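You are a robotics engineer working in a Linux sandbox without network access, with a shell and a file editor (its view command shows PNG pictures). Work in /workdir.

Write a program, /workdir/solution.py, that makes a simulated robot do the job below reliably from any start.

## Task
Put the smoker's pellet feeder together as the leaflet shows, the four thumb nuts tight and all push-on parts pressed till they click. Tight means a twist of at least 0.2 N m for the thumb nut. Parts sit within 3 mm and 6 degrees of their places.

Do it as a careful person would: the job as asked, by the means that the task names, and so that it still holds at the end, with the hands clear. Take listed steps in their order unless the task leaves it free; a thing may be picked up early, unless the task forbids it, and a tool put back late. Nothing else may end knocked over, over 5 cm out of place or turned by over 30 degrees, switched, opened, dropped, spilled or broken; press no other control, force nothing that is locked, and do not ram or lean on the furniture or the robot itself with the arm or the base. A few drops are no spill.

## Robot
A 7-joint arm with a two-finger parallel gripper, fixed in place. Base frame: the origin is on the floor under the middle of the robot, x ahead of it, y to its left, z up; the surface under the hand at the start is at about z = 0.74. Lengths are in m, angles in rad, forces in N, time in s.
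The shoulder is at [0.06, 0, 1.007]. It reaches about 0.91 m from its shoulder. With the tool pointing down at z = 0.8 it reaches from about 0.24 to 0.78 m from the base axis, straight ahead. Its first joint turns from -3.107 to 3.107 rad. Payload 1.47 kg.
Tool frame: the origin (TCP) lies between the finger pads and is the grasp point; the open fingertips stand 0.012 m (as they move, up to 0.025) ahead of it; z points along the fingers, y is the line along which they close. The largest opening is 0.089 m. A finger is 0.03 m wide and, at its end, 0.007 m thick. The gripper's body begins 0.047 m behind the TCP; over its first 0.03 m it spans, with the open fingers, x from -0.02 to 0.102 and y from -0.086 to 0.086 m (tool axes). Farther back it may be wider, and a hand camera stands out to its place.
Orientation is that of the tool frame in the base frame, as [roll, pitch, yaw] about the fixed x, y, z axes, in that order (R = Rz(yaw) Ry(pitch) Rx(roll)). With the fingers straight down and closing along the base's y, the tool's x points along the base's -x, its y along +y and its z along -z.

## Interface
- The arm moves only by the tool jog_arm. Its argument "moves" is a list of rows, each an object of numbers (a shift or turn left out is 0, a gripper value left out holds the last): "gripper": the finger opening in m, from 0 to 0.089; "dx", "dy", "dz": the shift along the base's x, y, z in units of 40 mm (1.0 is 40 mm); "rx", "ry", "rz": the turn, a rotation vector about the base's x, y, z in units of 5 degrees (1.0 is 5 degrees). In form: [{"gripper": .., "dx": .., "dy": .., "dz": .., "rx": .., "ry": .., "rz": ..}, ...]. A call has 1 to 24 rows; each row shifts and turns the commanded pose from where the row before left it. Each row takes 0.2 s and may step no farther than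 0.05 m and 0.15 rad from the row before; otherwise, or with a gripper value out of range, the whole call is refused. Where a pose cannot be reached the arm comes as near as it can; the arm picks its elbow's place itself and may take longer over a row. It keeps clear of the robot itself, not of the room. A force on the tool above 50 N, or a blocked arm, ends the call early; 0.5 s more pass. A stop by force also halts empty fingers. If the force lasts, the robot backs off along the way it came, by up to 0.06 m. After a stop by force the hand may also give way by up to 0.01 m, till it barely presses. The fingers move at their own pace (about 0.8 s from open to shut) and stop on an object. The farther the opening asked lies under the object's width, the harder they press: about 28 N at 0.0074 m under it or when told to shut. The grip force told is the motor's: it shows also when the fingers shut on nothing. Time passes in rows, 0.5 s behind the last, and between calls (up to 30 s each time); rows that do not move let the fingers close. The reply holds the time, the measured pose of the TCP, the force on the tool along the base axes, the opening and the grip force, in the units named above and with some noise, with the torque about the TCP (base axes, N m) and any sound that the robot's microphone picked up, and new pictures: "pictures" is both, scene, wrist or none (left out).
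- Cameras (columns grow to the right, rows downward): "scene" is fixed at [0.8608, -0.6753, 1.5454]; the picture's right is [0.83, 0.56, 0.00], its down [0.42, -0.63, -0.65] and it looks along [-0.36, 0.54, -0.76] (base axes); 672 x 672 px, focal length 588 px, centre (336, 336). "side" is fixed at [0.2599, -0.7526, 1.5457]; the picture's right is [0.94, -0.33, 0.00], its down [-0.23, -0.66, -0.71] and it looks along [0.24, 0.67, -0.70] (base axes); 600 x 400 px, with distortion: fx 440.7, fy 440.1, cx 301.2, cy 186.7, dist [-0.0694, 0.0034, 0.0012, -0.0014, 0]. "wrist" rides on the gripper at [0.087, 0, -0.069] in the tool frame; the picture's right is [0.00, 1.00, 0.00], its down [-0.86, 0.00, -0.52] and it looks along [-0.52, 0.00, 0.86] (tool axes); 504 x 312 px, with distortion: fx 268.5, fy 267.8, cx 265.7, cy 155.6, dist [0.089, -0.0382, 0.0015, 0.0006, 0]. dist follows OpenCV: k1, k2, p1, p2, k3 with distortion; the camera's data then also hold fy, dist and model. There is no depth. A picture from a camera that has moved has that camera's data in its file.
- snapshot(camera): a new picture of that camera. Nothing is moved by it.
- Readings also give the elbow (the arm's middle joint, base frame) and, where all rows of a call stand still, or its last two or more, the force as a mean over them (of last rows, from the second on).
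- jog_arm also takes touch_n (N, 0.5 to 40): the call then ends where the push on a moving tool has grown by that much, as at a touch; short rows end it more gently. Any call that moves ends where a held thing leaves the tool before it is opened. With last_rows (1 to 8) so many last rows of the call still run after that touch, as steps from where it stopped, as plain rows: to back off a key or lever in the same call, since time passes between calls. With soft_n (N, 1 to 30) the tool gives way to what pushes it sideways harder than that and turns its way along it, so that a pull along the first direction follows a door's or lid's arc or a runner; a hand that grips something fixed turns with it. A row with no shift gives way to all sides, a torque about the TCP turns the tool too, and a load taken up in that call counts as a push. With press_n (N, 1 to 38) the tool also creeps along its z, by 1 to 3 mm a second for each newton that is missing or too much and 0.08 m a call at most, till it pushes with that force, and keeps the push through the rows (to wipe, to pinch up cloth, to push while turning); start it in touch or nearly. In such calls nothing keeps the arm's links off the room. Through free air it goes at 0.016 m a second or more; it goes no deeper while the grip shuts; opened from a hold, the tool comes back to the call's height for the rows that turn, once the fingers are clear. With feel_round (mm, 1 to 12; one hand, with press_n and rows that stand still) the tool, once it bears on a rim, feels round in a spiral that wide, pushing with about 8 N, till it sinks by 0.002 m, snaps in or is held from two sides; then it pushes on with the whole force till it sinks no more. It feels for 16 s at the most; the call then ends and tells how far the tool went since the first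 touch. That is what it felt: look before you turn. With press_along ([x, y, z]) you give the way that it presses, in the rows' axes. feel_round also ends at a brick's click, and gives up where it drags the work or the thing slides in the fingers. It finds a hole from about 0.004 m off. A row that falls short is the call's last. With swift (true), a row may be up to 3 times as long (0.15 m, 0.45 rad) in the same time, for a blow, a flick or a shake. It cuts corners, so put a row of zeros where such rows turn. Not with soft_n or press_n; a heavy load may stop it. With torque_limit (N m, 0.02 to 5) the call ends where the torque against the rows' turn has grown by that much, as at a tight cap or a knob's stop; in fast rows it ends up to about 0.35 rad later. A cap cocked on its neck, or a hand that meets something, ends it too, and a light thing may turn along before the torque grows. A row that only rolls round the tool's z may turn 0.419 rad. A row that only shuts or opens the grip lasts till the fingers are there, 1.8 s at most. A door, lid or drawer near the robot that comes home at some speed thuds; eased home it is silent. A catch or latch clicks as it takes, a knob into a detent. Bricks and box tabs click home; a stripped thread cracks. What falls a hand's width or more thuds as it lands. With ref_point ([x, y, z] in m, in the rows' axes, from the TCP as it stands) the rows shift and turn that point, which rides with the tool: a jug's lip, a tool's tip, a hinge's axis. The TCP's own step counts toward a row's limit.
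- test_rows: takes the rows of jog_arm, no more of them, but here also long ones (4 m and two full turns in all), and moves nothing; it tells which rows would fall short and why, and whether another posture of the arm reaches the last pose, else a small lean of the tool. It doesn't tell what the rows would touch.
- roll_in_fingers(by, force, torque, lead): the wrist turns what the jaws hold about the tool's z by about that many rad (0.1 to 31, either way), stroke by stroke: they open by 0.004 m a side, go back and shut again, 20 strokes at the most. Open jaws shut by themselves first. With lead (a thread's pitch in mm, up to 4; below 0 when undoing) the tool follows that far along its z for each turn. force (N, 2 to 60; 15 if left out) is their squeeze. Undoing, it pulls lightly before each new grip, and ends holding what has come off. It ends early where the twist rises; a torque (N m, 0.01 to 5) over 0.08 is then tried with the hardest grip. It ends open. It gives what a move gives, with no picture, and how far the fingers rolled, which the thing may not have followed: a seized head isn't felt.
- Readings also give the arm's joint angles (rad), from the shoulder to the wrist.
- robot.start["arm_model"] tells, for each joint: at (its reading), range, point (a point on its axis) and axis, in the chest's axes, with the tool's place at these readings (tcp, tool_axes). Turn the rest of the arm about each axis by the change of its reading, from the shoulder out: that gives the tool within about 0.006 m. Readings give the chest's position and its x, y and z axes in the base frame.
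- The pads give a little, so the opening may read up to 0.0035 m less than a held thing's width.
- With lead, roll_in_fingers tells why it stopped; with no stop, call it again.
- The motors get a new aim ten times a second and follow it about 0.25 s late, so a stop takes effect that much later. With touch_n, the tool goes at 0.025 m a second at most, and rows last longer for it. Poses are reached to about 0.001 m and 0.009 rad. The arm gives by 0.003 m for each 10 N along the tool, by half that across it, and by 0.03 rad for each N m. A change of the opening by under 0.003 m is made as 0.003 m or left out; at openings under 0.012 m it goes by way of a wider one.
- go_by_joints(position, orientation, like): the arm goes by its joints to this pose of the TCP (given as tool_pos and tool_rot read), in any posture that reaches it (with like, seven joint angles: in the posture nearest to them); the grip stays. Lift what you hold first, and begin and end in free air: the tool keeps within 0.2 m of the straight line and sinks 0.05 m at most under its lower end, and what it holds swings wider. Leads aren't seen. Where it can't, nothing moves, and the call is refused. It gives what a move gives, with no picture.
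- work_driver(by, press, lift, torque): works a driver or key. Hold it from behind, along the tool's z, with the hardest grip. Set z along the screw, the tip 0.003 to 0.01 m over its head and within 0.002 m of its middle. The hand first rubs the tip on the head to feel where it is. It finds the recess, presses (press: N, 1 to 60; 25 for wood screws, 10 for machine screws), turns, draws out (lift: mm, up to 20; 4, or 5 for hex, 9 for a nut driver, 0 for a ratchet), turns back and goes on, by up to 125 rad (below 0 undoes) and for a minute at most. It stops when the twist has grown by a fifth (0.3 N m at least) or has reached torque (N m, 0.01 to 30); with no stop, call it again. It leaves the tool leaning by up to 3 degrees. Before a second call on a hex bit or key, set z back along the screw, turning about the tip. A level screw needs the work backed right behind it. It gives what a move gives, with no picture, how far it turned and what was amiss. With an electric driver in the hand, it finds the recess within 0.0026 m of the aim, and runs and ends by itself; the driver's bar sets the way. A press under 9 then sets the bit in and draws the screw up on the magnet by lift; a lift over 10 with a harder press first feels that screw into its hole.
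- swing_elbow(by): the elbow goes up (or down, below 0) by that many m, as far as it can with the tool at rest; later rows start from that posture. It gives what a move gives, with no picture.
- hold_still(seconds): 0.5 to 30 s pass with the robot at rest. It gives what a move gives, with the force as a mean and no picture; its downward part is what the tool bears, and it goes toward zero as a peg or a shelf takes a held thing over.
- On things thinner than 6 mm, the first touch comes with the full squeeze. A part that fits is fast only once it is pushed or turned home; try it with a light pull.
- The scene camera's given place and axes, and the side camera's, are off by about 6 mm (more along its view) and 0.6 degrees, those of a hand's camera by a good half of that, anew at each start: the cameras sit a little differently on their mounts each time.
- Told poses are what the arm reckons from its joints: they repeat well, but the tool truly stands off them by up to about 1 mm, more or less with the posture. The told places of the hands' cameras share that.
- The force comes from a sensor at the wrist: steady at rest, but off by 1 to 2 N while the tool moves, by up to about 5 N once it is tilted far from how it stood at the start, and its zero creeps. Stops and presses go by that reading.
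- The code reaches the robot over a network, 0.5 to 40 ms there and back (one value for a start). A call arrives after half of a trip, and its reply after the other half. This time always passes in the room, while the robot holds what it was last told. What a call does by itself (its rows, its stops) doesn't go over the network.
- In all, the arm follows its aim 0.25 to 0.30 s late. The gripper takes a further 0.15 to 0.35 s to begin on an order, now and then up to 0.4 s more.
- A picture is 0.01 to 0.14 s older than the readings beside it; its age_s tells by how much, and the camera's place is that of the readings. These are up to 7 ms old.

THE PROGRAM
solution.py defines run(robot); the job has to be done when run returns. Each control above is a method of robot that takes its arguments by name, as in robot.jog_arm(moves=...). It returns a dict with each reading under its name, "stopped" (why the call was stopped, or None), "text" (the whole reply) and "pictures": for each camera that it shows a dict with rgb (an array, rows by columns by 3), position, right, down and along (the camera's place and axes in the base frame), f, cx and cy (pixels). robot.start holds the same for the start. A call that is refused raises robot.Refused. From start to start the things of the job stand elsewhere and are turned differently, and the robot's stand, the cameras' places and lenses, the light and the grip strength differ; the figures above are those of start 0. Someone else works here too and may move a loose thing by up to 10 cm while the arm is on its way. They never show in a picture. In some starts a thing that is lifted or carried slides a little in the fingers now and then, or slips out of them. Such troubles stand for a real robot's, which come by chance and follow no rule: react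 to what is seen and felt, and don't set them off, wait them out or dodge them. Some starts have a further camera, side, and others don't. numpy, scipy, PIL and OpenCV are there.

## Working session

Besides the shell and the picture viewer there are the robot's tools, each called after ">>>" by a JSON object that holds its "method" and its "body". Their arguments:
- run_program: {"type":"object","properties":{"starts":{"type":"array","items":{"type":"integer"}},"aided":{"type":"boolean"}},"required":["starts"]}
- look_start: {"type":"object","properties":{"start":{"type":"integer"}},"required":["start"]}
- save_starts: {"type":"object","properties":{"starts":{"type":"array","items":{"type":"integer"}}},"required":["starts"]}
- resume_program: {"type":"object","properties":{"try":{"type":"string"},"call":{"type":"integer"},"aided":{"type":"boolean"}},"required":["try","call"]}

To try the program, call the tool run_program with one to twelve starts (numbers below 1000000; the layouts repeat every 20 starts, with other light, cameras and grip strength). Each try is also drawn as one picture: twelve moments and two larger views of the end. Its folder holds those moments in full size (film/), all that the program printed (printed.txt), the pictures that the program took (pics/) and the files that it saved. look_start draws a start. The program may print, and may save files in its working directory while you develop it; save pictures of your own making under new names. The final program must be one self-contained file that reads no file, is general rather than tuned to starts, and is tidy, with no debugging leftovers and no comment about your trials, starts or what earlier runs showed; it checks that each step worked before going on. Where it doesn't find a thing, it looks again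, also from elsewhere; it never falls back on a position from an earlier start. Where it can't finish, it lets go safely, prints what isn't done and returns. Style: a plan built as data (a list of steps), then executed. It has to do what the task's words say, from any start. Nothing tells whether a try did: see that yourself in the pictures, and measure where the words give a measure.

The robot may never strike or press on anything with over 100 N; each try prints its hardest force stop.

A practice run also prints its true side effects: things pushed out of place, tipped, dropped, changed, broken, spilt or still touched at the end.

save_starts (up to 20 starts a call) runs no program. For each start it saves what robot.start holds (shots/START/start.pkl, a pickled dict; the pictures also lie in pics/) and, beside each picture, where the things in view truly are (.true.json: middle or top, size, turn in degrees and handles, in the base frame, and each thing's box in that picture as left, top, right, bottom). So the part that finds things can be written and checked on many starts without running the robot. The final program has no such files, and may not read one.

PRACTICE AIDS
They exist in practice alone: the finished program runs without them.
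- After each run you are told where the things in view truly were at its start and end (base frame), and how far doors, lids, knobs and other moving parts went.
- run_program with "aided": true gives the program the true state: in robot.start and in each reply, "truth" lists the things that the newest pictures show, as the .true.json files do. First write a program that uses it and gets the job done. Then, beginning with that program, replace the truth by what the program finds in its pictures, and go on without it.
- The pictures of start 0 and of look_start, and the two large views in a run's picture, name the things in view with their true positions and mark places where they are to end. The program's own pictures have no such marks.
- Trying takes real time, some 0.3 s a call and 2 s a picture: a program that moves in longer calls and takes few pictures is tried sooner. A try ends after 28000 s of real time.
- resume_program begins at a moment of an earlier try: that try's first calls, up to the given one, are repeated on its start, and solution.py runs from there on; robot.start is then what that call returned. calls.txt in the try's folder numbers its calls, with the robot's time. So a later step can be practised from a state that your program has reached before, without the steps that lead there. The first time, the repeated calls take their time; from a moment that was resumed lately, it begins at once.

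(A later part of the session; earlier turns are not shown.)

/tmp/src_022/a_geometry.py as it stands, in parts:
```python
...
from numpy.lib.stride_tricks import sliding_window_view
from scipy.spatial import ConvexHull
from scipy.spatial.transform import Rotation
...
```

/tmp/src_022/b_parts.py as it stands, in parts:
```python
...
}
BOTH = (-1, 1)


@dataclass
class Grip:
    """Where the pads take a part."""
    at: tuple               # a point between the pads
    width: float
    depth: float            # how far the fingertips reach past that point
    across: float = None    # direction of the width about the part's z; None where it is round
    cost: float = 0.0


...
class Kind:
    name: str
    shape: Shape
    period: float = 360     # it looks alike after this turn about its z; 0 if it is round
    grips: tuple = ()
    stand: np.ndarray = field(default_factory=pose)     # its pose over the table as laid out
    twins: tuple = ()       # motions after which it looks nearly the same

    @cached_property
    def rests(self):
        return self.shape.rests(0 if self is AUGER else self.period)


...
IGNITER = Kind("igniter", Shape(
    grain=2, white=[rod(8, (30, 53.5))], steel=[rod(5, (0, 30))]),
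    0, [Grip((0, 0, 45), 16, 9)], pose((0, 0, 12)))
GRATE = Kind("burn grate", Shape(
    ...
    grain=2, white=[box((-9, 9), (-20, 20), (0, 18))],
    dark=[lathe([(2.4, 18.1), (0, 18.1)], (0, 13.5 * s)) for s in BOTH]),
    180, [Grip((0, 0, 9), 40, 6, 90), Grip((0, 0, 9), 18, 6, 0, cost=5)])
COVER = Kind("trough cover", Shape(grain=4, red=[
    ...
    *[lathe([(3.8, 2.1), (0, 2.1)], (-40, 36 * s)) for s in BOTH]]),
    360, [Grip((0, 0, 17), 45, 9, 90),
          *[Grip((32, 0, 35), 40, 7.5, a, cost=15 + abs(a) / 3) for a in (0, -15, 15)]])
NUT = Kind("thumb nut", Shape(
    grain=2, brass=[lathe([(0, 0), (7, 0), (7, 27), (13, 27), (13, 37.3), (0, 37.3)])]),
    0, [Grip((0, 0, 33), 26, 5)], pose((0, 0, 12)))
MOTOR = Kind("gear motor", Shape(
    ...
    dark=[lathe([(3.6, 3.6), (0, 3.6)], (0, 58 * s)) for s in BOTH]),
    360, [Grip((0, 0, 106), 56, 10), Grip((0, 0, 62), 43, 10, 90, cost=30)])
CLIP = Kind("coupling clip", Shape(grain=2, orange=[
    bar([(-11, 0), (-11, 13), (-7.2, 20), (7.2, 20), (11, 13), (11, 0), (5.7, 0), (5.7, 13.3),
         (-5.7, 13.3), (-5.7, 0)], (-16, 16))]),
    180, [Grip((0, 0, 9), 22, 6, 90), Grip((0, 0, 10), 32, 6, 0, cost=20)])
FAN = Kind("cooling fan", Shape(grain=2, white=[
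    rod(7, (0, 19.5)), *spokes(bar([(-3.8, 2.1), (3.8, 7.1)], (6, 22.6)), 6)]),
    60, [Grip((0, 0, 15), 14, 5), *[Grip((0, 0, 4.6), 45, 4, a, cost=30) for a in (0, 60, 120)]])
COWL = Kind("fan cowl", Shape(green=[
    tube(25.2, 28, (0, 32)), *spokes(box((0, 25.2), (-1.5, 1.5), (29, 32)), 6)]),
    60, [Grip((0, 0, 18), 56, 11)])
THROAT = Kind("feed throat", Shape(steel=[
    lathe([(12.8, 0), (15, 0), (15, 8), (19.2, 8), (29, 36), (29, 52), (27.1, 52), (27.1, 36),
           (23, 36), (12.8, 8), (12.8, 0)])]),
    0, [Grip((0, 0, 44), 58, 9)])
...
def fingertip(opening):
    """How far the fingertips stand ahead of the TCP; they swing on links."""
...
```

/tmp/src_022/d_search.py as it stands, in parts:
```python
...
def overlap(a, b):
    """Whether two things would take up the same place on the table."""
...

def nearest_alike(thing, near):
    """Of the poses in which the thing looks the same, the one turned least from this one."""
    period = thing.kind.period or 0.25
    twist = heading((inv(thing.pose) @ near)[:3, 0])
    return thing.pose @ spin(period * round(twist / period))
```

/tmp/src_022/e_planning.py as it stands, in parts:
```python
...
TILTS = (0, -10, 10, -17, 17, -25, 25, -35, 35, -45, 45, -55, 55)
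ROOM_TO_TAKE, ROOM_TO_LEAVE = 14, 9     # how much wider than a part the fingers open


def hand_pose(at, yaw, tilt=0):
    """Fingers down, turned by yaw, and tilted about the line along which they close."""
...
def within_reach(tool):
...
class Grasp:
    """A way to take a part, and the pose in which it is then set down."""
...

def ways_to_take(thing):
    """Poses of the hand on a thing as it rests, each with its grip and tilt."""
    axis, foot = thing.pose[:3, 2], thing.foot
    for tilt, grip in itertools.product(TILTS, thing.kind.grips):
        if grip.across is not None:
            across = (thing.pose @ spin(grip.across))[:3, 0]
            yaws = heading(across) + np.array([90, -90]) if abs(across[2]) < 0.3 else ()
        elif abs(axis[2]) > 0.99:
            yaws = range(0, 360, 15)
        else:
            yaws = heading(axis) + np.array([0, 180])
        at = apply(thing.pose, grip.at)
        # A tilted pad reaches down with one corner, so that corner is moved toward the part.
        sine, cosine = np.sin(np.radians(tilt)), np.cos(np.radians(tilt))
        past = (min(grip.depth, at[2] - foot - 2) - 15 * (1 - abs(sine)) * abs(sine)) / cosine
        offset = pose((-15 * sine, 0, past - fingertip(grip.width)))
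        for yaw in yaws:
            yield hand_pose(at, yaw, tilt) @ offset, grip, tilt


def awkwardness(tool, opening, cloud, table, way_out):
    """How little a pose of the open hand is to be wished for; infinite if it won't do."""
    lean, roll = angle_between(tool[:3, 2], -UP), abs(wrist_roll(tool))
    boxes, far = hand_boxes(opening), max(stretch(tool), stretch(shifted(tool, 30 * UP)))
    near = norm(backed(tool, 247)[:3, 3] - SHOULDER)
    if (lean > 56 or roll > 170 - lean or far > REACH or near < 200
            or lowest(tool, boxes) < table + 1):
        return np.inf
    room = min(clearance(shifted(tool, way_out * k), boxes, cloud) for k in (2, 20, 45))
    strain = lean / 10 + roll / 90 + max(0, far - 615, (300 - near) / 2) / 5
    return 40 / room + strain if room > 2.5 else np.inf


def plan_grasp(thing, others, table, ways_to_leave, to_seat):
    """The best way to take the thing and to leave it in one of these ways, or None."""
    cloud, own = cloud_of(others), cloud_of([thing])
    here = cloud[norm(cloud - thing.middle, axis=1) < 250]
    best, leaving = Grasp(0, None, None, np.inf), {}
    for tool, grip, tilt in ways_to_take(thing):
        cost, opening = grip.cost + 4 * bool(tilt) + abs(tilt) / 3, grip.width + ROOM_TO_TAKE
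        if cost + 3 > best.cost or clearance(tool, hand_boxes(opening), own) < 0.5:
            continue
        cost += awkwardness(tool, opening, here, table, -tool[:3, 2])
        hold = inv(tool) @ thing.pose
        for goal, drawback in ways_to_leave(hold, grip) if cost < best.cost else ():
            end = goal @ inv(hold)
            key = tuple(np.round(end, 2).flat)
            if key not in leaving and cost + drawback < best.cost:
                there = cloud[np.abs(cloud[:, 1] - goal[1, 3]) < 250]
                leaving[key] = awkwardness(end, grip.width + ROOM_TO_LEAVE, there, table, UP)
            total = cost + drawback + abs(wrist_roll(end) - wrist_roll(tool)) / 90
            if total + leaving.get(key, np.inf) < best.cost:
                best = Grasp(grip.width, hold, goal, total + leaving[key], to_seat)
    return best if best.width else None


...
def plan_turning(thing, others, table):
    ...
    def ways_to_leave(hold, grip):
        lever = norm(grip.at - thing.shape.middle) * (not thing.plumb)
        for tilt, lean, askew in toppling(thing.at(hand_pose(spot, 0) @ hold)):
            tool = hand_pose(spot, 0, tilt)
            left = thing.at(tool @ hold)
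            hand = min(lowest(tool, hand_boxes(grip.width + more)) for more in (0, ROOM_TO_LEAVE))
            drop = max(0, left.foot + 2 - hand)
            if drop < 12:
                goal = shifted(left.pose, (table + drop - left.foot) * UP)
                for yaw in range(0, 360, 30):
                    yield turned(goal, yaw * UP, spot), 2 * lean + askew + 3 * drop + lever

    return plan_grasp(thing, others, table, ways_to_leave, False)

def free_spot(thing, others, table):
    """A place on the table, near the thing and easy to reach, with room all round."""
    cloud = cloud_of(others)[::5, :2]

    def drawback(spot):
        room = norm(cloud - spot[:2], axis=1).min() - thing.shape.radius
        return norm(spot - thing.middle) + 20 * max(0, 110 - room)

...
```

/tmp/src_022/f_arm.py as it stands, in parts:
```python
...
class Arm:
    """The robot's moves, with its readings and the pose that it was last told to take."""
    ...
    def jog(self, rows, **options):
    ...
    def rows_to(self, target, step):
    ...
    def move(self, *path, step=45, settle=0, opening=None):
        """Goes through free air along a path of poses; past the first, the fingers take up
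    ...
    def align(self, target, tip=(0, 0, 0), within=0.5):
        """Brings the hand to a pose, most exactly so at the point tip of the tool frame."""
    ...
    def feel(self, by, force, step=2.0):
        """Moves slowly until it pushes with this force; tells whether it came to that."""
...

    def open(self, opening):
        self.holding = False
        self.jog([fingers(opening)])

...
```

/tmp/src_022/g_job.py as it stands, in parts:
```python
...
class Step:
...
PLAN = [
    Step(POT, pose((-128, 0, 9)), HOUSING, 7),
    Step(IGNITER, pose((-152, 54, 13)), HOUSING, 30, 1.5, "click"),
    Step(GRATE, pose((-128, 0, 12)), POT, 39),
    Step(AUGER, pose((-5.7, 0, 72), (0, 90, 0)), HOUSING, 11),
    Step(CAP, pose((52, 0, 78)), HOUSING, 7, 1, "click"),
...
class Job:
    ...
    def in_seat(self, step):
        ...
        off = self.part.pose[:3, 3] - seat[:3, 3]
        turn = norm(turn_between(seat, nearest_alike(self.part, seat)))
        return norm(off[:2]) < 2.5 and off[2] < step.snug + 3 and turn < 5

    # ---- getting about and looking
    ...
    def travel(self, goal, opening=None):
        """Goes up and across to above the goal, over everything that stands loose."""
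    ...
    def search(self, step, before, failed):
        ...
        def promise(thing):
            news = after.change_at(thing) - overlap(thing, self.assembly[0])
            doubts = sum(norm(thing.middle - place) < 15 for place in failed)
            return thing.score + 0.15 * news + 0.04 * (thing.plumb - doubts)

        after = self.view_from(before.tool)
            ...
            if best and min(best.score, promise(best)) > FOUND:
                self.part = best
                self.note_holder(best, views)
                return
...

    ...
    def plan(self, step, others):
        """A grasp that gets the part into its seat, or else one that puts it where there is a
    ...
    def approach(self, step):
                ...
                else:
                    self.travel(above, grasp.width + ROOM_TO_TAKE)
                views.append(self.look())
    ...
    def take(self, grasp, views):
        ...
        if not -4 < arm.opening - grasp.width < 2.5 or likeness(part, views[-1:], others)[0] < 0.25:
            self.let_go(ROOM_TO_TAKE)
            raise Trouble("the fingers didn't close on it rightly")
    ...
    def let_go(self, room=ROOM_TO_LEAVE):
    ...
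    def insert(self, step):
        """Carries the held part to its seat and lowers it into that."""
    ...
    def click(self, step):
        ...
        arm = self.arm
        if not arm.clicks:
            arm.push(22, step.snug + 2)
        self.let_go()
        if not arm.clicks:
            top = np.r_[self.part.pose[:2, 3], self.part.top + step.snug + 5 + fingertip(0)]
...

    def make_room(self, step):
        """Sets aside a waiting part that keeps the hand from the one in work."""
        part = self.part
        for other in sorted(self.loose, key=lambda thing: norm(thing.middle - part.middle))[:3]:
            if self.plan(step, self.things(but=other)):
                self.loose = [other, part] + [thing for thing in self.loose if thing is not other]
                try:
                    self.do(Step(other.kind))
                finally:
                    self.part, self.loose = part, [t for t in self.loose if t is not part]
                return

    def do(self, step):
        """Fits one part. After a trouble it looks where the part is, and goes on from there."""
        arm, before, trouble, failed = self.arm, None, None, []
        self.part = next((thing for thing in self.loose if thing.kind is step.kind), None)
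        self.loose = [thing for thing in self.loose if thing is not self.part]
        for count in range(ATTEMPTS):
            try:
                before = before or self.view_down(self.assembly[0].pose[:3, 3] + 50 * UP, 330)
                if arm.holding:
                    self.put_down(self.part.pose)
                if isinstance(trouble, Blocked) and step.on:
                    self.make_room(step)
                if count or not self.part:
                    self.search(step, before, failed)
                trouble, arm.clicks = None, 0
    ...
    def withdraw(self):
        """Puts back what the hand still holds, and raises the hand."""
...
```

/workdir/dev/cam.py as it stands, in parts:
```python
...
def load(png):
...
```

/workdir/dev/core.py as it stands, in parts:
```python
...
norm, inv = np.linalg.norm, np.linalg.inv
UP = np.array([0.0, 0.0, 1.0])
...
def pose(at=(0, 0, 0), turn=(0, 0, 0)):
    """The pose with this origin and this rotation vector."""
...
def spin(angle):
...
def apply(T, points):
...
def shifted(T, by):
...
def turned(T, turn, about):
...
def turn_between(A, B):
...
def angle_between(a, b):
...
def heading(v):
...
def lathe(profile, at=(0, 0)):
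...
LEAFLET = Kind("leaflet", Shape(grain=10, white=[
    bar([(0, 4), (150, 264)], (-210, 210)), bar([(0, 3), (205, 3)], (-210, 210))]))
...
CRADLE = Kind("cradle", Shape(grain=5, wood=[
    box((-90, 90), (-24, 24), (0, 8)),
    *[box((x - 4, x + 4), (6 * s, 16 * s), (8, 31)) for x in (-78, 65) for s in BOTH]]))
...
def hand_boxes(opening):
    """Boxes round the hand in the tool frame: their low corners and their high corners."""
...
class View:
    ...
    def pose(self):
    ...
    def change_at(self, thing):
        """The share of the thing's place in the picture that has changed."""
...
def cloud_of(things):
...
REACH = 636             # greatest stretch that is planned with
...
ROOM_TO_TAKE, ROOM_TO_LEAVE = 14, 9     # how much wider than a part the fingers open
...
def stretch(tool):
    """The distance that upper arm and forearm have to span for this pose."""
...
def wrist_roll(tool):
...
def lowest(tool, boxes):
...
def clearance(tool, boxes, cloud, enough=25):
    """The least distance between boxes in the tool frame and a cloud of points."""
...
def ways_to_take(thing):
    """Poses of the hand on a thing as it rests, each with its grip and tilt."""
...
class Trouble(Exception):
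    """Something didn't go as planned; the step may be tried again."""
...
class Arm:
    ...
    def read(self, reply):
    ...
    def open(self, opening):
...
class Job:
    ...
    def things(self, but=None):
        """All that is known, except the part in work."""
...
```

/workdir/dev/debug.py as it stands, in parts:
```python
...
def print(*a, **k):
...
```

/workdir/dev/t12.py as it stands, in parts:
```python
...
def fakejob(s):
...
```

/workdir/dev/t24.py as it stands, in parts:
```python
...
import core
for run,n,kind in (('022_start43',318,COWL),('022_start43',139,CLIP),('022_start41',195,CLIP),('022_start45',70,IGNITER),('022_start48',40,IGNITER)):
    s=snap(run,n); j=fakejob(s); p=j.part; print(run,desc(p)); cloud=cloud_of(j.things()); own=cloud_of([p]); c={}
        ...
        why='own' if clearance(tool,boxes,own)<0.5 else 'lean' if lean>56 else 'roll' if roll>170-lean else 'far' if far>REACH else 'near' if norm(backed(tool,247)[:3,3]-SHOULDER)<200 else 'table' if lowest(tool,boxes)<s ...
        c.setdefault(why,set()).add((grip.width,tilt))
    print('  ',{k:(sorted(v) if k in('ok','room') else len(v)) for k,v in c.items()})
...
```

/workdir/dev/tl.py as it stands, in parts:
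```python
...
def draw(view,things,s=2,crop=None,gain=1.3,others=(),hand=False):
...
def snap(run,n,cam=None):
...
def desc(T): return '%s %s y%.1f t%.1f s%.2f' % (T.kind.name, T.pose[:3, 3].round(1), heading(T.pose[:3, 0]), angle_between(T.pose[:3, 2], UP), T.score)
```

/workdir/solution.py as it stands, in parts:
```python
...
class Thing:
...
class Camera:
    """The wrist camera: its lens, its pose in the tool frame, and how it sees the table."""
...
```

View /tmp/a.png

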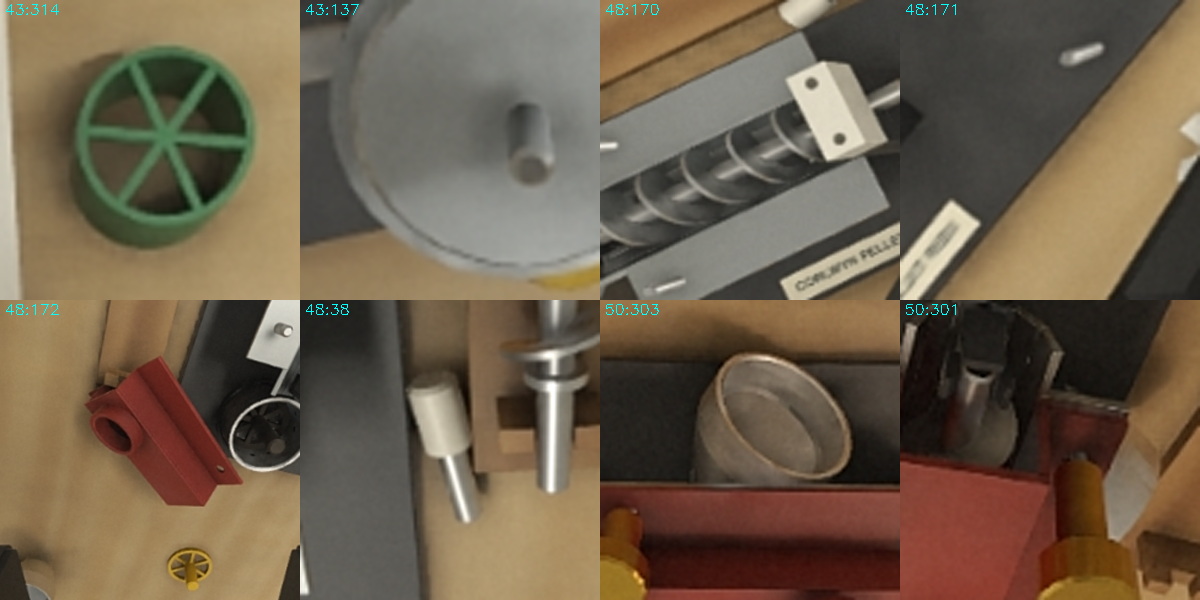

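```bash
cd /workdir; cat > dev/t25.py <<'E'
from t12 import *
s=snap('022_start43',318); j=fakejob(s); p=j.part
for t in j.fixtures: print(desc(t))
for tool,grip,tilt in ways_to_take(p):
    op=grip.width+ROOM_TO_TAKE; boxes=hand_boxes(op); lean,roll=angle_between(tool[:3,2],-UP),abs(wrist_roll(tool)); far=max(stretch(tool),stretch(shifted(tool,30*UP)))
    if far<=REACH+8 and roll<=170-lean and lowest(tool,boxes)>s.table+1:
        print(tilt,round(wrist_roll(tool)),round(far),tool[:3,3],[(t.kind.name,round(float(c),1)) for t in j.things() for c in [min(clearance(shifted(tool,-tool[:3,2]*k),boxes,cloud_of([t])) for k in (2,20,45))] if c<20], clearance(tool,boxes,cloud_of([p])).round(1))
im=draw(snap('022_start43',314).view,[t for t in j.fixtures if t.kind is LEAFLET]+[p]); cv2.imwrite('/tmp/a.png',im)
E
dev/r t25.py
```

```text
leaflet [806.1  28.4 740. ] y-93.3 t0.0 s0.84
cradle [684.  -19.9 740.5] y-91.0 t0.0 s0.00
board [ 542.3 -407.3  740.5] y-106.6 t0.0 s0.50
-35 -28 643 [ 852.61 -238.77  773.81] [('leaflet', 0.0)] 7.1
-35 -13 631 [ 852.58 -238.82  773.81] [('leaflet', 0.0)] 7.0
-35 2 628 [ 852.56 -238.87  773.81] [('leaflet', 0.0)] 7.0
-35 17 633 [ 852.55 -238.92  773.81] [('leaflet', 0.0)] 7.1
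-45 -28 625 [ 852.84 -239.    773.39] [('leaflet', 0.0)] 7.1
-45 -13 613 [ 852.86 -238.98  773.39] [('leaflet', 0.0)] 7.0
-45 2 610 [ 852.87 -238.95  773.39] [('leaflet', 0.0)] 7.0
-45 17 615 [ 852.88 -238.92  773.39] [('leaflet', 0.0)] 7.1
-45 32 629 [ 852.87 -238.89  773.39] [('leaflet', 0.0)] 7.0
-55 -43 640 [ 853.71 -240.55  772.19] [('leaflet', 0.0)] 7.0
-55 -28 616 [ 854.09 -240.25  772.19] [('leaflet', 0.0)] 7.1
-55 -13 606 [ 854.39 -239.86  772.19] [('leaflet', 0.0)] 7.0
-55 2 604 [ 854.58 -239.41  772.19] [('leaflet', 0.0)] 7.0
-55 17 607 [ 854.64 -238.92  772.19] [('leaflet', 0.0)] 7.1
-55 32 620 [ 854.58 -238.44  772.19] [('leaflet', 0.0)] 7.0
```

View /tmp/a.png

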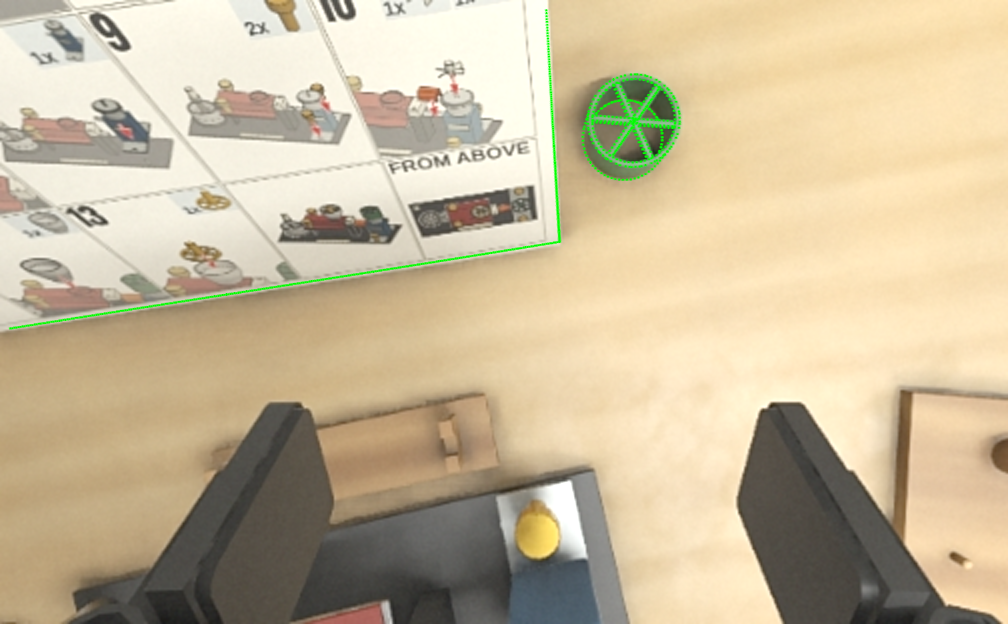

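```bash
cd /workdir/src; python3 - <<'P'
def sub(f,a,b,n=1):
    s=open(f).read(); assert s.count(a)>=1,(f,a); open(f,'w').write(s.replace(a,b,n))
def between(f,a,b,new):
    s=open(f).read(); i=s.index(a); j=s.index(b,i); open(f,'w').write(s[:i]+new+s[j:])
b='b_parts.py'
sub(b,"    across: float = None    # direction of the width about the part's z; None where it is round\n",
      "    across: tuple = None    # direction of the width; None where the part is round\n")
sub(b,"BOTH = (-1, 1)\n","BOTH = (-1, 1)\nX, Y, Z = np.eye(3)\n")
sub(b,"    twins: tuple = ()       # motions after which it looks nearly the same\n",
      "    twins: tuple = ()       # motions after which it looks nearly the same\n"
      "    flip: np.ndarray = None     # the motion that turns it over, if it then looks the same\n")
sub(b,"    0, [Grip((0, 0, 45), 16, 9)], pose((0, 0, 12)))",
      "    0, [Grip((0, 0, 45), 16, 9), Grip((0, 0, 27), 53.5, 5, Z, 30), Grip((0, 0, 12), 10, 5, cost=30)],\n    pose((0, 0, 12)))")
sub(b,"    dark=[lathe([(2.4, 18.1), (0, 18.1)], (0, 13.5 * s)) for s in BOTH]),\n    180, [Grip((0, 0, 9), 40, 6, 90), Grip((0, 0, 9), 18, 6, 0, cost=5)])",
      "    dark=[lathe([(2.4, z), (0, z)], (0, 13.5 * s)) for s in BOTH for z in (-0.1, 18.1)]),\n    180, [Grip((0, 0, 9), 40, 6, Y), Grip((0, 0, 9), 18, 6, X, 5), Grip((0, 0, 9), 18, 6, Z, 30)],\n    flip=pose((0, 0, 18), 180 * X))")
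sub(b,"Grip((0, 0, 17), 45, 9, 90)","Grip((0, 0, 17), 45, 9, Y)")
sub(b,"*[Grip((32, 0, 35), 40, 7.5, a, cost=15 + abs(a) / 3) for a in (0, -15, 15)]])","*[Grip((32, 0, 35), 40, 7.5, apply(spin(a), X), 15 + abs(a) / 3) for a in (0, -15, 15)]])")
sub(b,"    0, [Grip((0, 0, 33), 26, 5)], pose((0, 0, 12)))","    0, [Grip((0, 0, 33), 26, 5), Grip((0, 0, 18.6), 37.3, 5, Z, 30)], pose((0, 0, 12)))")
sub(b,"Grip((0, 0, 62), 43, 10, 90, cost=30)","Grip((0, 0, 62), 43, 10, Y, 30)")
sub(b,"    180, [Grip((0, 0, 9), 22, 6, 90), Grip((0, 0, 10), 32, 6, 0, cost=20)])","    180, [Grip((0, 0, 9), 22, 6, Y), Grip((0, 0, 10), 32, 6, X, 20)])")
sub(b,"    60, [Grip((0, 0, 15), 14, 5), *[Grip((0, 0, 4.6), 45, 4, a, cost=30) for a in (0, 60, 120)]])",
      "    60, [Grip((0, 0, 15), 14, 5),\n         *[Grip((0, 0, 4.6), 45, 4, apply(spin(a), X), 30) for a in (0, 60, 120)]])")
sub(b,"across: tuple = None    #","across: np.ndarray = None   #")
e='e_planning.py'
sub(e,"ROOM_TO_TAKE, ROOM_TO_LEAVE = 14, 9     # how much wider than a part the fingers open\n",
"""# How much wider than a part the fingers open, and how far off their middle the pads take it:
FINGERINGS = ((14, 0), (8, 0), (8, -9), (8, 9))
ROOM_TO_LEAVE = 9
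""")
sub(e,"    width: float\n    hold:","    width: float\n    opening: float\n    hold:")
between(e,'def ways_to_take','def awkwardness','''def ways_to_take(thing):
    """Poses of the hand on a thing as it rests, each with its grip, opening and cost."""
    axis, foot = thing.pose[:3, 2], thing.foot
    for (room, aside), tilt, grip in itertools.product(FINGERINGS, TILTS, thing.kind.grips):
        if grip.across is not None:
            across = thing.pose[:3, :3] @ grip.across
            yaws = heading(across) + np.array([90, -90]) if abs(across[2]) < 0.3 else ()
        elif abs(axis[2]) > 0.99:
            yaws = range(0, 360, 15)
        else:
            yaws = heading(axis) + np.array([0, 180])
        at = apply(thing.pose, grip.at)
        # A tilted pad reaches down with one corner, so that corner is moved toward the part.
        sine, cosine = np.sin(np.radians(tilt)), np.cos(np.radians(tilt))
        past = (min(grip.depth, at[2] - foot - 2) - 15 * (1 - abs(sine)) * abs(sine)) / cosine
        offset = pose((aside - 15 * sine, 0, past - fingertip(grip.width)))
        cost = grip.cost + 4 * bool(tilt) + abs(tilt) / 3 + 2 * abs(aside) + 5 * (14 - room)
        for yaw in yaws if abs(offset[0, 3]) < 13 else ():
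            yield hand_pose(at, yaw, tilt) @ offset, grip, grip.width + room, cost


''')
sub(e,'''    best, leaving = Grasp(0, None, None, np.inf), {}
    for tool, grip, tilt in ways_to_take(thing):
        cost, opening = grip.cost + 4 * bool(tilt) + abs(tilt) / 3, grip.width + ROOM_TO_TAKE
''','''    best, leaving = Grasp(0, 0, None, None, np.inf), {}
    for tool, grip, opening, cost in ways_to_take(thing):
''')
sub(e,"Grasp(grip.width, hold, goal,","Grasp(grip.width, opening, hold, goal,")
sub(e,'''            if drop < 12:
                goal = shifted(left.pose, (table + drop - left.foot) * UP)
                for yaw in range(0, 360, 30):
                    yield turned(goal, yaw * UP, spot), 2 * lean + askew + 3 * drop + lever
''','''            for yaw in range(0, 360, 30) if drop < 12 else ():
                goal = turned(shifted(left.pose, (table + drop - left.foot) * UP), yaw * UP, spot)
                as_before = max(0, 90 - norm(turn_between(goal, thing.pose))) / 4
                yield goal, 2 * lean + askew + 3 * drop + lever + as_before
''')
d='d_search.py'
between(d,'def nearest_alike','    return thing.pose @ spin(period','''def nearest_alike(thing, near):
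    """Of the poses in which the thing looks the same, the one turned least from this one."""
    period, flip, T = thing.kind.period or 0.25, thing.kind.flip, thing.pose
    if flip is not None and T[:3, 2] @ near[:3, 2] < 0:
        T = T @ flip
    twist = heading((inv(T) @ near)[:3, 0])
''')
sub(d,"    return thing.pose @ spin(period","    return T @ spin(period")
g='g_job.py'
sub(g,"self.travel(above, grasp.width + ROOM_TO_TAKE)","self.travel(above, grasp.opening)")
sub(g,"self.let_go(ROOM_TO_TAKE)","self.let_go(grasp.opening - grasp.width)")
sub(g,'''            news = after.change_at(thing) - overlap(thing, self.assembly[0])
            doubts = sum(norm(thing.middle - place) < 15 for place in failed)
            return thing.score + 0.15 * news + 0.04 * (thing.plumb - doubts)
''','''            change = after.change_at(thing)
            stale = change < 0.3 and overlap(thing, self.assembly[0])
            doubts = sum(norm(thing.middle - place) < 15 for place in failed)
            return thing.score + 0.1 * change - 0.35 * stale + 0.04 * (thing.plumb - doubts)
''')
sub(g,'''                self.part = best
                self.note_holder''','''                best.pose = nearest_alike(best, self.part.pose if self.part else step.kind.stand)
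                self.part = best
                self.note_holder''')
sub(g,'''        if not arm.clicks:
            raise Trouble("it didn't click")''','''        if not arm.clicks:
            if step.kind.flip is not None:      # then it is taken to be upside down
                self.part.pose = self.part.pose @ step.kind.flip
            raise Trouble("it didn't click")''')
sub(g,'''        turn = norm(turn_between(seat, nearest_alike(self.part, seat)))
        return norm(off[:2]) < 2.5 and off[2] < step.snug + 3 and turn < 5
''','''        turn = norm(turn_between(seat, nearest_alike(self.part, seat)))
        return self.part.plumb and norm(off[:2]) < 2.5 and off[2] < step.snug + 3 and turn < 5
''')
P
cd /workdir; dev/build.sh; awk 'length>100{print FILENAME": "FNR}' src/*.py; sed -i 's/for tool,grip,tilt in ways_to_take(p):/for tool,grip,op,tilt in ways_to_take(p):/; s/op=grip.width+ROOM_TO_TAKE; //; s/add((grip.width,tilt))/add((grip.width,op,round(tilt)))/; s/if k in(.ok.,.room.) else/if k in("ok",) else/' dev/t24.py; sed -i "s/('022_start48',40,IGNITER))/('022_start48',40,IGNITER),('022_start50',305,THROAT))/" dev/t24.py; time dev/r t24.py | cut -c1-300
```

```text
src/b_parts.py: 74
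022_start43 fan cowl [ 852.8 -238.9  740.5] y12.8 t0.0 s0.80
  near [('leaflet', 57)]
   {'far': 21, 'roll': 21, 'room': 8, 'table': 1}
  plan None
022_start43 coupling clip [ 531.4 -102.9  768.9] y111.1 t118.5 s0.72
  near [('housing', 15), ('auger', 69), ('bearing cap', 76), ('trough cover', 81), ('gear motor', 11), ('thumb nut', 17), ('thumb nut', 95)]
   {'room': 21, 'roll': 12, 'table': 4}
  plan None
022_start41 coupling clip [368.9 172.6 755.5] y120.5 t118.5 s0.72
  near []
   {'ok': [(32, 40, 50), (32, 40, 57), (32, 40, 60), (32, 40, 62), (32, 40, 66), (32, 40, 68), (32, 40, 75), (32, 40, 78), (32, 40, 80), (32, 46, 20), (32, 46, 27), (32, 46, 30), (32, 46, 32), (32, 46, 36)], 'roll': 21, 'near': 7, 'table': 7}
  plan (np.float64(262.3345728191784), False)
022_start45 igniter [666.6  69.7 747.5] y-11.0 t90.0 s0.72
  near [('housing', 19), ('fire pot', 97), ('cradle', 24), ('auger', 37)]
   {'room': 49, 'roll': 18, 'far': 13, 'table': 23}
  plan None
022_start48 igniter [660.7 -61.3 747.7] y-168.3 t90.0 s0.68
  near [('housing', 13), ('cradle', 7), ('auger', 33), ('bearing cap', 107)]
   {'room': 49, 'roll': 18, 'far': 10, 'table': 23}
  plan None
022_start50 feed throat [591.1  25.8 765.1] y-116.9 t70.7 s0.71
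  near [('housing', 25), ('fire pot', 95), ('burn grate', 99), ('auger', 44), ('trough cover', 34), ('thumb nut', 94), ('thumb nut', 54), ('gear motor', 109), ('coupling clip', 89), ('cradle', 65)]
   {'room': 21, 'roll': 12, 'far': 7}
  plan None
real	0m15.355s
user	0m15.253s
sys	0m0.101s
```

```bash
cd /workdir; cat > dev/t25.py <<'E'
from t12 import *
for run,n in (('022_start45',70),('022_start48',40)):
  s=snap(run,n); j=fakejob(s); p=j.part; print(p.middle,[desc(t) for t in j.fixtures if t.kind is CRADLE])
  for tool,grip,op,cost in ways_to_take(p):
    boxes=hand_boxes(op); lean,roll=angle_between(tool[:3,2],-UP),abs(wrist_roll(tool)); far=max(stretch(tool),stretch(shifted(tool,30*UP)))
    if far<=REACH and roll<=170-lean and lean<12 and grip.width!=16:
        print(grip.width,op,round(lean),round(wrist_roll(tool)),tool[:3,3],'low %.1f'%(lowest(tool,boxes)-s.table),[(t.kind.name,round(float(c),1)) for t in j.things() for c in [min(clearance(shifted(tool,-tool[:3,2]*k),boxes,cloud_of([t])) for k in (2,20,45))] if c<4], clearance(tool,boxes,cloud_of([p])).round(1))
E
dev/r t25.py | awk 'NR==1||/cradle \[/||$3==0'
```

```text
[660.74  39.27 747.26] ['cradle [707.3  61.5 739.8] y-85.0 t0.0 s0.00']
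53.5 67.5 0 165 [661.44  43.2  764.6 ] low 5.7 [('housing', 0.0), ('cradle', 0.0), ('auger', 3.1)] 6.8
53.5 67.5 0 -15 [661.44  43.2  764.6 ] low 5.7 [('housing', 0.0), ('cradle', 0.0), ('auger', 3.1)] 6.8
10 24 0 74 [664.31  57.92 767.4 ] low 2.7 [('housing', 0.0), ('cradle', 0.0), ('auger', 0.0)] 5.2
10 24 0 -106 [664.31  57.92 767.4 ] low 2.7 [('housing', 0.0), ('cradle', 0.0), ('auger', 0.0)] 5.2
53.5 61.5 0 165 [661.44  43.2  764.6 ] low 4.3 [('housing', 0.0), ('cradle', 0.0), ('auger', 3.9)] 3.8
53.5 61.5 0 -15 [661.44  43.2  764.6 ] low 4.3 [('housing', 0.0), ('cradle', 0.0), ('auger', 3.9)] 3.8
10 18 0 74 [664.31  57.92 767.4 ] low 2.6 [('housing', 0.1), ('cradle', 0.0), ('auger', 0.0)] 3.3
10 18 0 -106 [664.31  57.92 767.4 ] low 2.6 [('housing', 0.1), ('cradle', 0.0), ('auger', 0.0)] 3.3
53.5 61.5 0 165 [670.28  41.48 764.6 ] low 4.3 [('housing', 0.0), ('cradle', 0.0), ('auger', 0.2)] 3.8
53.5 61.5 0 -15 [652.61  44.92 764.6 ] low 4.3 [('housing', 0.0)] 3.8
10 18 0 74 [662.59  49.09 767.4 ] low 2.6 [('housing', 0.1), ('cradle', 1.7), ('auger', 2.3)] 1.3
10 18 0 -107 [666.03  66.76 767.4 ] low 2.6 [('housing', 0.1), ('cradle', 0.0), ('auger', 0.0)] 4.2
53.5 61.5 0 165 [652.61  44.92 764.6 ] low 4.3 [('housing', 0.0)] 3.8
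53.5 61.5 0 -15 [670.28  41.48 764.6 ] low 4.3 [('cradle', 0.0), ('auger', 0.2)] 3.8
10 18 0 73 [666.03  66.76 767.4 ] low 2.6 [('housing', 0.1), ('cradle', 0.0), ('auger', 0.0)] 4.2
10 18 0 -106 [662.59  49.09 767.4 ] low 2.6 [('housing', 0.1), ('cradle', 1.7), ('auger', 2.3)] 1.3
[654.42 -30.93 747.38] ['cradle [684.6  46.9 739.9] y-89.8 t0.0 s0.00']
53.5 67.5 0 15 [655.28 -34.82 764.72] low 5.7 [('housing', 0.0), ('cradle', 0.0)] 6.7
53.5 67.5 0 -165 [655.28 -34.82 764.72] low 5.7 [('housing', 0.0), ('cradle', 0.0)] 6.7
10 24 0 -74 [658.31 -49.52 767.52] low 2.7 [('housing', 0.0), ('cradle', 0.0), ('auger', 0.0)] 5.2
10 24 0 106 [658.31 -49.52 767.52] low 2.7 [('housing', 0.0), ('cradle', 0.0), ('auger', 0.0)] 5.2
53.5 61.5 0 15 [655.28 -34.82 764.72] low 4.3 [('housing', 0.0), ('cradle', 0.0)] 3.7
53.5 61.5 0 -165 [655.28 -34.82 764.72] low 4.3 [('housing', 0.0), ('cradle', 0.0)] 3.7
10 18 0 -74 [658.31 -49.52 767.52] low 2.6 [('housing', 0.0), ('cradle', 0.0), ('auger', 0.0)] 3.3
10 18 0 106 [658.31 -49.52 767.52] low 2.6 [('housing', 0.0), ('cradle', 0.0), ('auger', 0.0)] 3.3
53.5 61.5 0 15 [646.47 -36.64 764.72] low 4.3 [('housing', 0.0)] 3.7
53.5 61.5 0 -165 [664.1  -33.01 764.72] low 4.3 [('housing', 0.0), ('cradle', 0.0), ('auger', 0.0)] 3.7
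10 18 0 -74 [656.5  -40.7  767.52] low 2.6 [('housing', 0.0), ('cradle', 0.0), ('auger', 0.0)] 1.3
10 18 0 107 [660.13 -58.33 767.52] low 2.6 [('housing', 0.0), ('cradle', 0.0), ('auger', 2.0)] 4.2
53.5 61.5 0 15 [664.1  -33.01 764.72] low 4.3 [('housing', 0.0), ('cradle', 0.0), ('auger', 0.0)] 3.7
53.5 61.5 0 -165 [646.47 -36.64 764.72] low 4.3 [('housing', 0.0)] 3.7
10 18 0 -73 [660.13 -58.33 767.52] low 2.6 [('housing', 0.0), ('cradle', 0.0), ('auger', 2.0)] 4.2
10 18 0 106 [656.5  -40.7  767.52] low 2.6 [('housing', 0.0), ('cradle', 0.0), ('auger', 0.0)] 1.3
```

```bash
cd /workdir/src; python3 - <<'P'
def sub(f,a,b,n=1):
    s=open(f).read(); assert s.count(a)>=1,(f,a); open(f,'w').write(s.replace(a,b,n))
def between(f,a,b,new):
    s=open(f).read(); i=s.index(a); j=s.index(b,i); open(f,'w').write(s[:i]+new+s[j:])
sub('b_parts.py',"    0, [Grip((0, 0, 45), 16, 9), Grip((0, 0, 27), 53.5, 5, Z, 30), Grip((0, 0, 12), 10, 5, cost=30)],\n    pose((0, 0, 12)))",
 "    0, [Grip((0, 0, 45), 16, 9), Grip((0, 0, 27), 53.5, 5, Z, 30),\n        Grip((0, 0, 12), 10, 5, cost=30)], pose((0, 0, 12)))")
sub('a_geometry.py','import ConvexHull','import ConvexHull, KDTree')
sub('e_planning.py','def free_spot','''def plan_drawing(thing, others, table):
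    """A pose in which the shut fingers bear on the thing's top, and the shift by which they can
    draw it to where it has more room; None if there is no such."""
    cloud, own = cloud_of(others), cloud_of([thing])
    cloud = cloud[norm(cloud - thing.middle, axis=1) < 350]
    walls = KDTree(cloud[cloud[:, 2] > thing.foot + 3])
    shifts = []
    for bearing in range(0, 360, 10):
        for by in np.outer(range(10, 151, 10), apply(spin(bearing), X)):
            gaps = walls.query(own + by)[0]
            if (gaps < 2).sum() > (walls.query(own)[0] < 2).sum() + 0.03 * len(own):
                break
            shifts.append((min(gaps.min(), 40) - 0.1 * norm(by), by))
    top = own[own[:, 2] > own[:, 2].max() - 1]
    top = top[norm(top - thing.middle, axis=1).argmin()]
    tools = [hand_pose(top, yaw, tilt) @ pose((-15 * np.sign(tilt), 0, -fingertip(0)))
             for tilt in TILTS for yaw in range(0, 360, 15)]
    tools = [tool for tool in tools if awkwardness(tool, 0, cloud, table, UP) < np.inf]
    for _, by in sorted(shifts, key=lambda shift: -shift[0])[:30]:
        for tool in tools:
            if all(awkwardness(shifted(tool, k * by), 0, cloud, table, UP) < np.inf
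                   for k in (1, 0.75, 0.5, 0.25)):
                return tool, by


def free_spot''')
sub('f_arm.py','    def open(self','''    def draw(self, by):
        """Draws the tool sideways while it bears down lightly."""
        self.jog(self.rows_to(shifted(self.aim, by), 7), press_n=6, press_along=[0, 0, -1])
        self.aim = self.pose

    def open(self''')
between('g_job.py','    def make_room','    def do(self','''    def make_room(self, step):
        """Sets aside a waiting part that keeps the hand from the one in work, or else draws that
        one into the open."""
        part = self.part
        for other in sorted(self.loose, key=lambda thing: norm(thing.middle - part.middle))[:3]:
            if self.plan(step, self.things(but=other)):
                self.loose = [other, part] + [thing for thing in self.loose if thing is not other]
                try:
                    return self.do(Step(other.kind))
                finally:
                    self.part, self.loose = part, [t for t in self.loose if t is not part]
        drawing = plan_drawing(part, self.things(), self.table)
        if drawing:
            self.draw(*drawing)

    def draw(self, tool, by):
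        arm = self.arm
        self.travel(tool)
        arm.open(0)
        arm.align(shifted(tool, 20 * UP), within=0.9)
        if arm.feel(-25 * UP, 3):
            arm.draw(by)
            self.part.pose = shifted(self.part.pose, by)
        arm.move(within_reach(shifted(arm.aim, 40 * UP)), step=15)

''')
P
cd /workdir; dev/build.sh; cat > dev/t26.py <<'E'
from t12 import *
for run,n,kind in (('022_start43',318,COWL),('022_start43',139,CLIP),('022_start45',70,IGNITER),('022_start48',40,IGNITER),('022_start50',305,THROAT)):
    s=snap(run,n); j=fakejob(s); p=j.part; t0=time.time(); r=plan_drawing(p,j.things(),j.table)
    print(run,desc(p),r and (r[0][:3,3],wrist_roll(r[0]),angle_between(r[0][:3,2],-UP),r[1]),'%.0fs'%(time.time()-t0))
    if r: j.part=p.at(shifted(p.pose,r[1])); g=j.plan(next(x for x in PLAN if x.kind is kind),j.things()); print('  plan',g and (g.cost,g.to_seat))
E
dev/r t26.py
```

```text
022_start43 fan cowl [ 852.8 -238.9  740.5] y12.8 t0.0 s0.80 (array([ 851.53, -239.96,  800.98]), np.float64(1.8655967428839801), np.float64(34.999999999999986), array([10.,  0.,  0.])) 1s
  plan None
022_start43 coupling clip [ 531.4 -102.9  768.9] y111.1 t118.5 s0.72 (array([ 520.45, -100.47,  805.52]), np.float64(-32.691184256484746), np.float64(45.0), array([-38.57,  45.96,   0.  ])) 3s
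  plan (np.float64(109.15001880463605), False)
022_start45 igniter [666.6  69.7 747.5] y-11.0 t90.0 s0.72 (array([664.08,  39.63, 778.84]), np.float64(-168.7534786634193), np.float64(7.016709298534875e-15), array([  22.57, -128.03,    0.  ])) 1s
  plan (np.float64(45.883922019512084), True)
022_start48 igniter [660.7 -61.3 747.7] y-168.3 t90.0 s0.68 (array([658.95, -40.01, 781.2 ]), np.float64(-41.17798972245302), np.float64(9.999999999999991), array([ 99.59, -83.56,   0.  ])) 1s
  plan (np.float64(38.76008974253909), True)
022_start50 feed throat [591.1  25.8 765.1] y-116.9 t70.7 s0.71 (array([632.67,  -1.99, 835.45]), np.float64(-14.800906851295963), np.float64(9.999999999999991), array([59.09, 10.42,  0.  ])) 5s
  plan (np.float64(39.9213761477623), False)
```

```bash
cd /workdir/src; python3 - <<'P'
def sub(f,a,b,n=1):
    s=open(f).read(); assert s.count(a)>=1,(f,a); open(f,'w').write(s.replace(a,b,n))
def between(f,a,b,new):
    s=open(f).read(); i=s.index(a); j=s.index(b,i); open(f,'w').write(s[:i]+new+s[j:])
between('f_arm.py','    def draw(','    def open(self','')
sub('g_job.py','''            arm.draw(by)
''','''            arm.move(shifted(arm.aim, -2.5 * UP), shifted(arm.aim, by - 2.5 * UP), step=7)
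''')
sub('e_planning.py','''    shifts = []
    for bearing''','''    touching, shifts = (walls.query(own)[0] < 2).mean(), []
    for bearing''')
sub('e_planning.py','''            if (gaps < 2).sum() > (walls.query(own)[0] < 2).sum() + 0.03 * len(own):
                break
            shifts.append((min(gaps.min(), 40) - 0.1 * norm(by), by))
''','''            if (gaps < 2).mean() > touching + 0.03:
                break
            far = max(0, norm((thing.middle + by)[:2]) - 800)
            shifts.append((min(gaps.min(), 50) - 0.1 * norm(by) - 0.3 * far, by))
''')
P
cd /workdir; dev/build.sh; dev/r t26.py
cat > dev/mkresume.py <<'E'
# mkresume RUN LOOK : solution.py that goes on from the state at that look, for the part in work only
import sys,pickle,base64,subprocess,zlib
run,n=sys.argv[1],int(sys.argv[2]); d=pickle.load(open(f'/workdir/runs/{run}/v{n:03d}.pkl','rb')); d.pop('rgb'); d.pop('truth')
subprocess.run(['/workdir/dev/build.sh','dev'])
open('/workdir/solution.py','a').write(f'''
import base64,zlib
def run(robot):
    d=_pk.loads(zlib.decompress(base64.b64decode({base64.b64encode(zlib.compress(pickle.dumps(d)))!r})))
    K={{k.name:k for k in globals().values() if isinstance(k,Kind)}}; mk=lambda t: Thing(K[t[0]],*t[1:])
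    j=Job.__new__(Job); j.arm=Arm(robot); j.camera=Camera.__new__(Camera); vars(j.camera).update(d['camera']); j.table=d['table']; j.grasp=j.part=None
    j.assembly,j.fixtures,j.loose=([mk(t) for t in d[k]] for k in ('assembly','fixtures','loose')); p=mk(d['part']); j.loose.insert(0,p)
    steps=[s for s in PLAN if s.kind is p.kind]; step=steps[sum(t.kind is p.kind for t in j.assembly)]
    try: j.do(step)
    except Trouble as t: print('GAVE UP',t)
    j.withdraw()
''')
E
grep -n "look \(70\|69\|68\) \|can't get" runs/022_start45/log.txt | head -5; python3 dev/mkresume.py 022_start45 70; sed -n 114,120p runs/022_start45/calls.txt
```

```text
022_start43 fan cowl [ 852.8 -238.9  740.5] y12.8 t0.0 s0.80 (array([ 851.53, -239.96,  800.98]), np.float64(1.8655967428839801), np.float64(34.999999999999986), array([-98.48, -17.36,   0.  ])) 1s
  plan (np.float64(16.79478760301273), True)
022_start43 coupling clip [ 531.4 -102.9  768.9] y111.1 t118.5 s0.72 (array([ 520.45, -100.47,  805.52]), np.float64(-32.691184256484746), np.float64(45.0), array([-45.  ,  53.62,   0.  ])) 3s
  plan (np.float64(109.19375959110674), False)
022_start45 igniter [666.6  69.7 747.5] y-11.0 t90.0 s0.72 (array([664.08,  39.63, 778.84]), np.float64(-168.7534786634193), np.float64(7.016709298534875e-15), array([  22.57, -128.03,    0.  ])) 1s
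  plan (np.float64(45.883922019512084), True)
022_start48 igniter [660.7 -61.3 747.7] y-168.3 t90.0 s0.68 (array([658.95, -40.01, 781.2 ]), np.float64(-41.17798972245302), np.float64(9.999999999999991), array([ 99.59, -83.56,   0.  ])) 1s
  plan (np.float64(38.76008974253909), True)
022_start50 feed throat [591.1  25.8 765.1] y-116.9 t70.7 s0.71 (array([632.67,  -1.99, 835.45]), np.float64(-14.800906851295963), np.float64(9.999999999999991), array([59.09, 10.42,  0.  ])) 3s
  plan (np.float64(39.9213761477623), False)
182:TROUBLE the hand can't get at it
199:TROUBLE the hand can't get at it
241:TROUBLE the hand can't get at it
258:TROUBLE the hand can't get at it
262:  look 68 call 180 truth [661.  43. 748.] -11.0
114 251.3 s jog_arm
115 251.3 s snapshot
116 261.9 s snapshot
117 265.7 s jog_arm
118 265.7 s snapshot
119 267.6 s jog_arm
120 267.6 s snapshot
```

>>> {"method": "resume_program", "body": {"try": "022_start45", "call": 117, "aided": true}}

```text
start 45: the program ran to its end; ended at 533 s after 129 calls; force stops 0; side effects: none; picture: runs/023_start45/film.png
truly, at the start (base frame, m): fire pot middle [0.413, 0.147, 0.761], turned -68.0 degrees; burn grate middle [0.446, 0.255, 0.769], turned -113.0 degrees; auger middle [0.705, 0.06, 0.769], turned -85.0 degrees; trough cover middle [0.731, 0.271, 0.759], turned -99.0 degrees; feed throat middle [0.6, 0.408, 0.766], turned -107.0 degrees; finger guard middle [0.574, 0.227, 0.757], turned -83.0 degrees; gear motor middle [0.698, -0.255, 0.803], turned -88.0 degrees; igniter middle [0.569, -0.393, 0.779], turned -89.0 degrees; bearing cap middle [0.74, -0.089, 0.749], turned -58.0 degrees; coupling clip middle [0.454, -0.245, 0.75], turned -54.0 degrees; cooling fan middle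 [0.583, -0.256, 0.75], turned -100.0 degrees; fan cowl middle [0.704, -0.385, 0.756], turned -71.0 degrees; thumb nut middle [0.443, -0.364, 0.771], turned -89.0 degrees; thumb nut middle [0.444, -0.424, 0.771], turned -89.0 degrees; thumb nut middle [0.503, -0.364, 0.771], turned -89.0 degrees; thumb nut middle [0.504, -0.424, 0.771], turned -89.0 degrees
truly, at the end (base frame, m): fire pot middle [0.57, 0.128, 0.77], turned -73.0 degrees; burn grate middle [0.446, 0.255, 0.769], turned -113.0 degrees; auger middle [0.403, 0.447, 0.755], turned 31.0 degrees; trough cover middle [0.731, 0.271, 0.759], turned -99.0 degrees; feed throat middle [0.6, 0.408, 0.766], turned -107.0 degrees; finger guard middle [0.574, 0.227, 0.757], turned -83.0 degrees; gear motor middle [0.698, -0.255, 0.803], turned -88.0 degrees; igniter middle [0.624, 0.152, 0.78], turned 62.0 degrees; bearing cap middle [0.74, -0.089, 0.749], turned -58.0 degrees; coupling clip middle [0.454, -0.245, 0.75], turned -54.0 degrees; cooling fan middle [0.583, -0.256, 0.75], turned -100.0 degrees; fan cowl middle [0.704, -0.385, 0.756], turned -71.0 degrees; thumb nut middle [0.443, -0.364, 0.771], turned -89.0 degrees; thumb nut middle [0.444, -0.424, 0.771], turned -89.0 degrees; thumb nut middle [0.503, -0.364, 0.771], turned -89.0 degrees; thumb nut middle [0.504, -0.424, 0.771], turned -89.0 degrees
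trouble at call 3 the hand can't get at it
```

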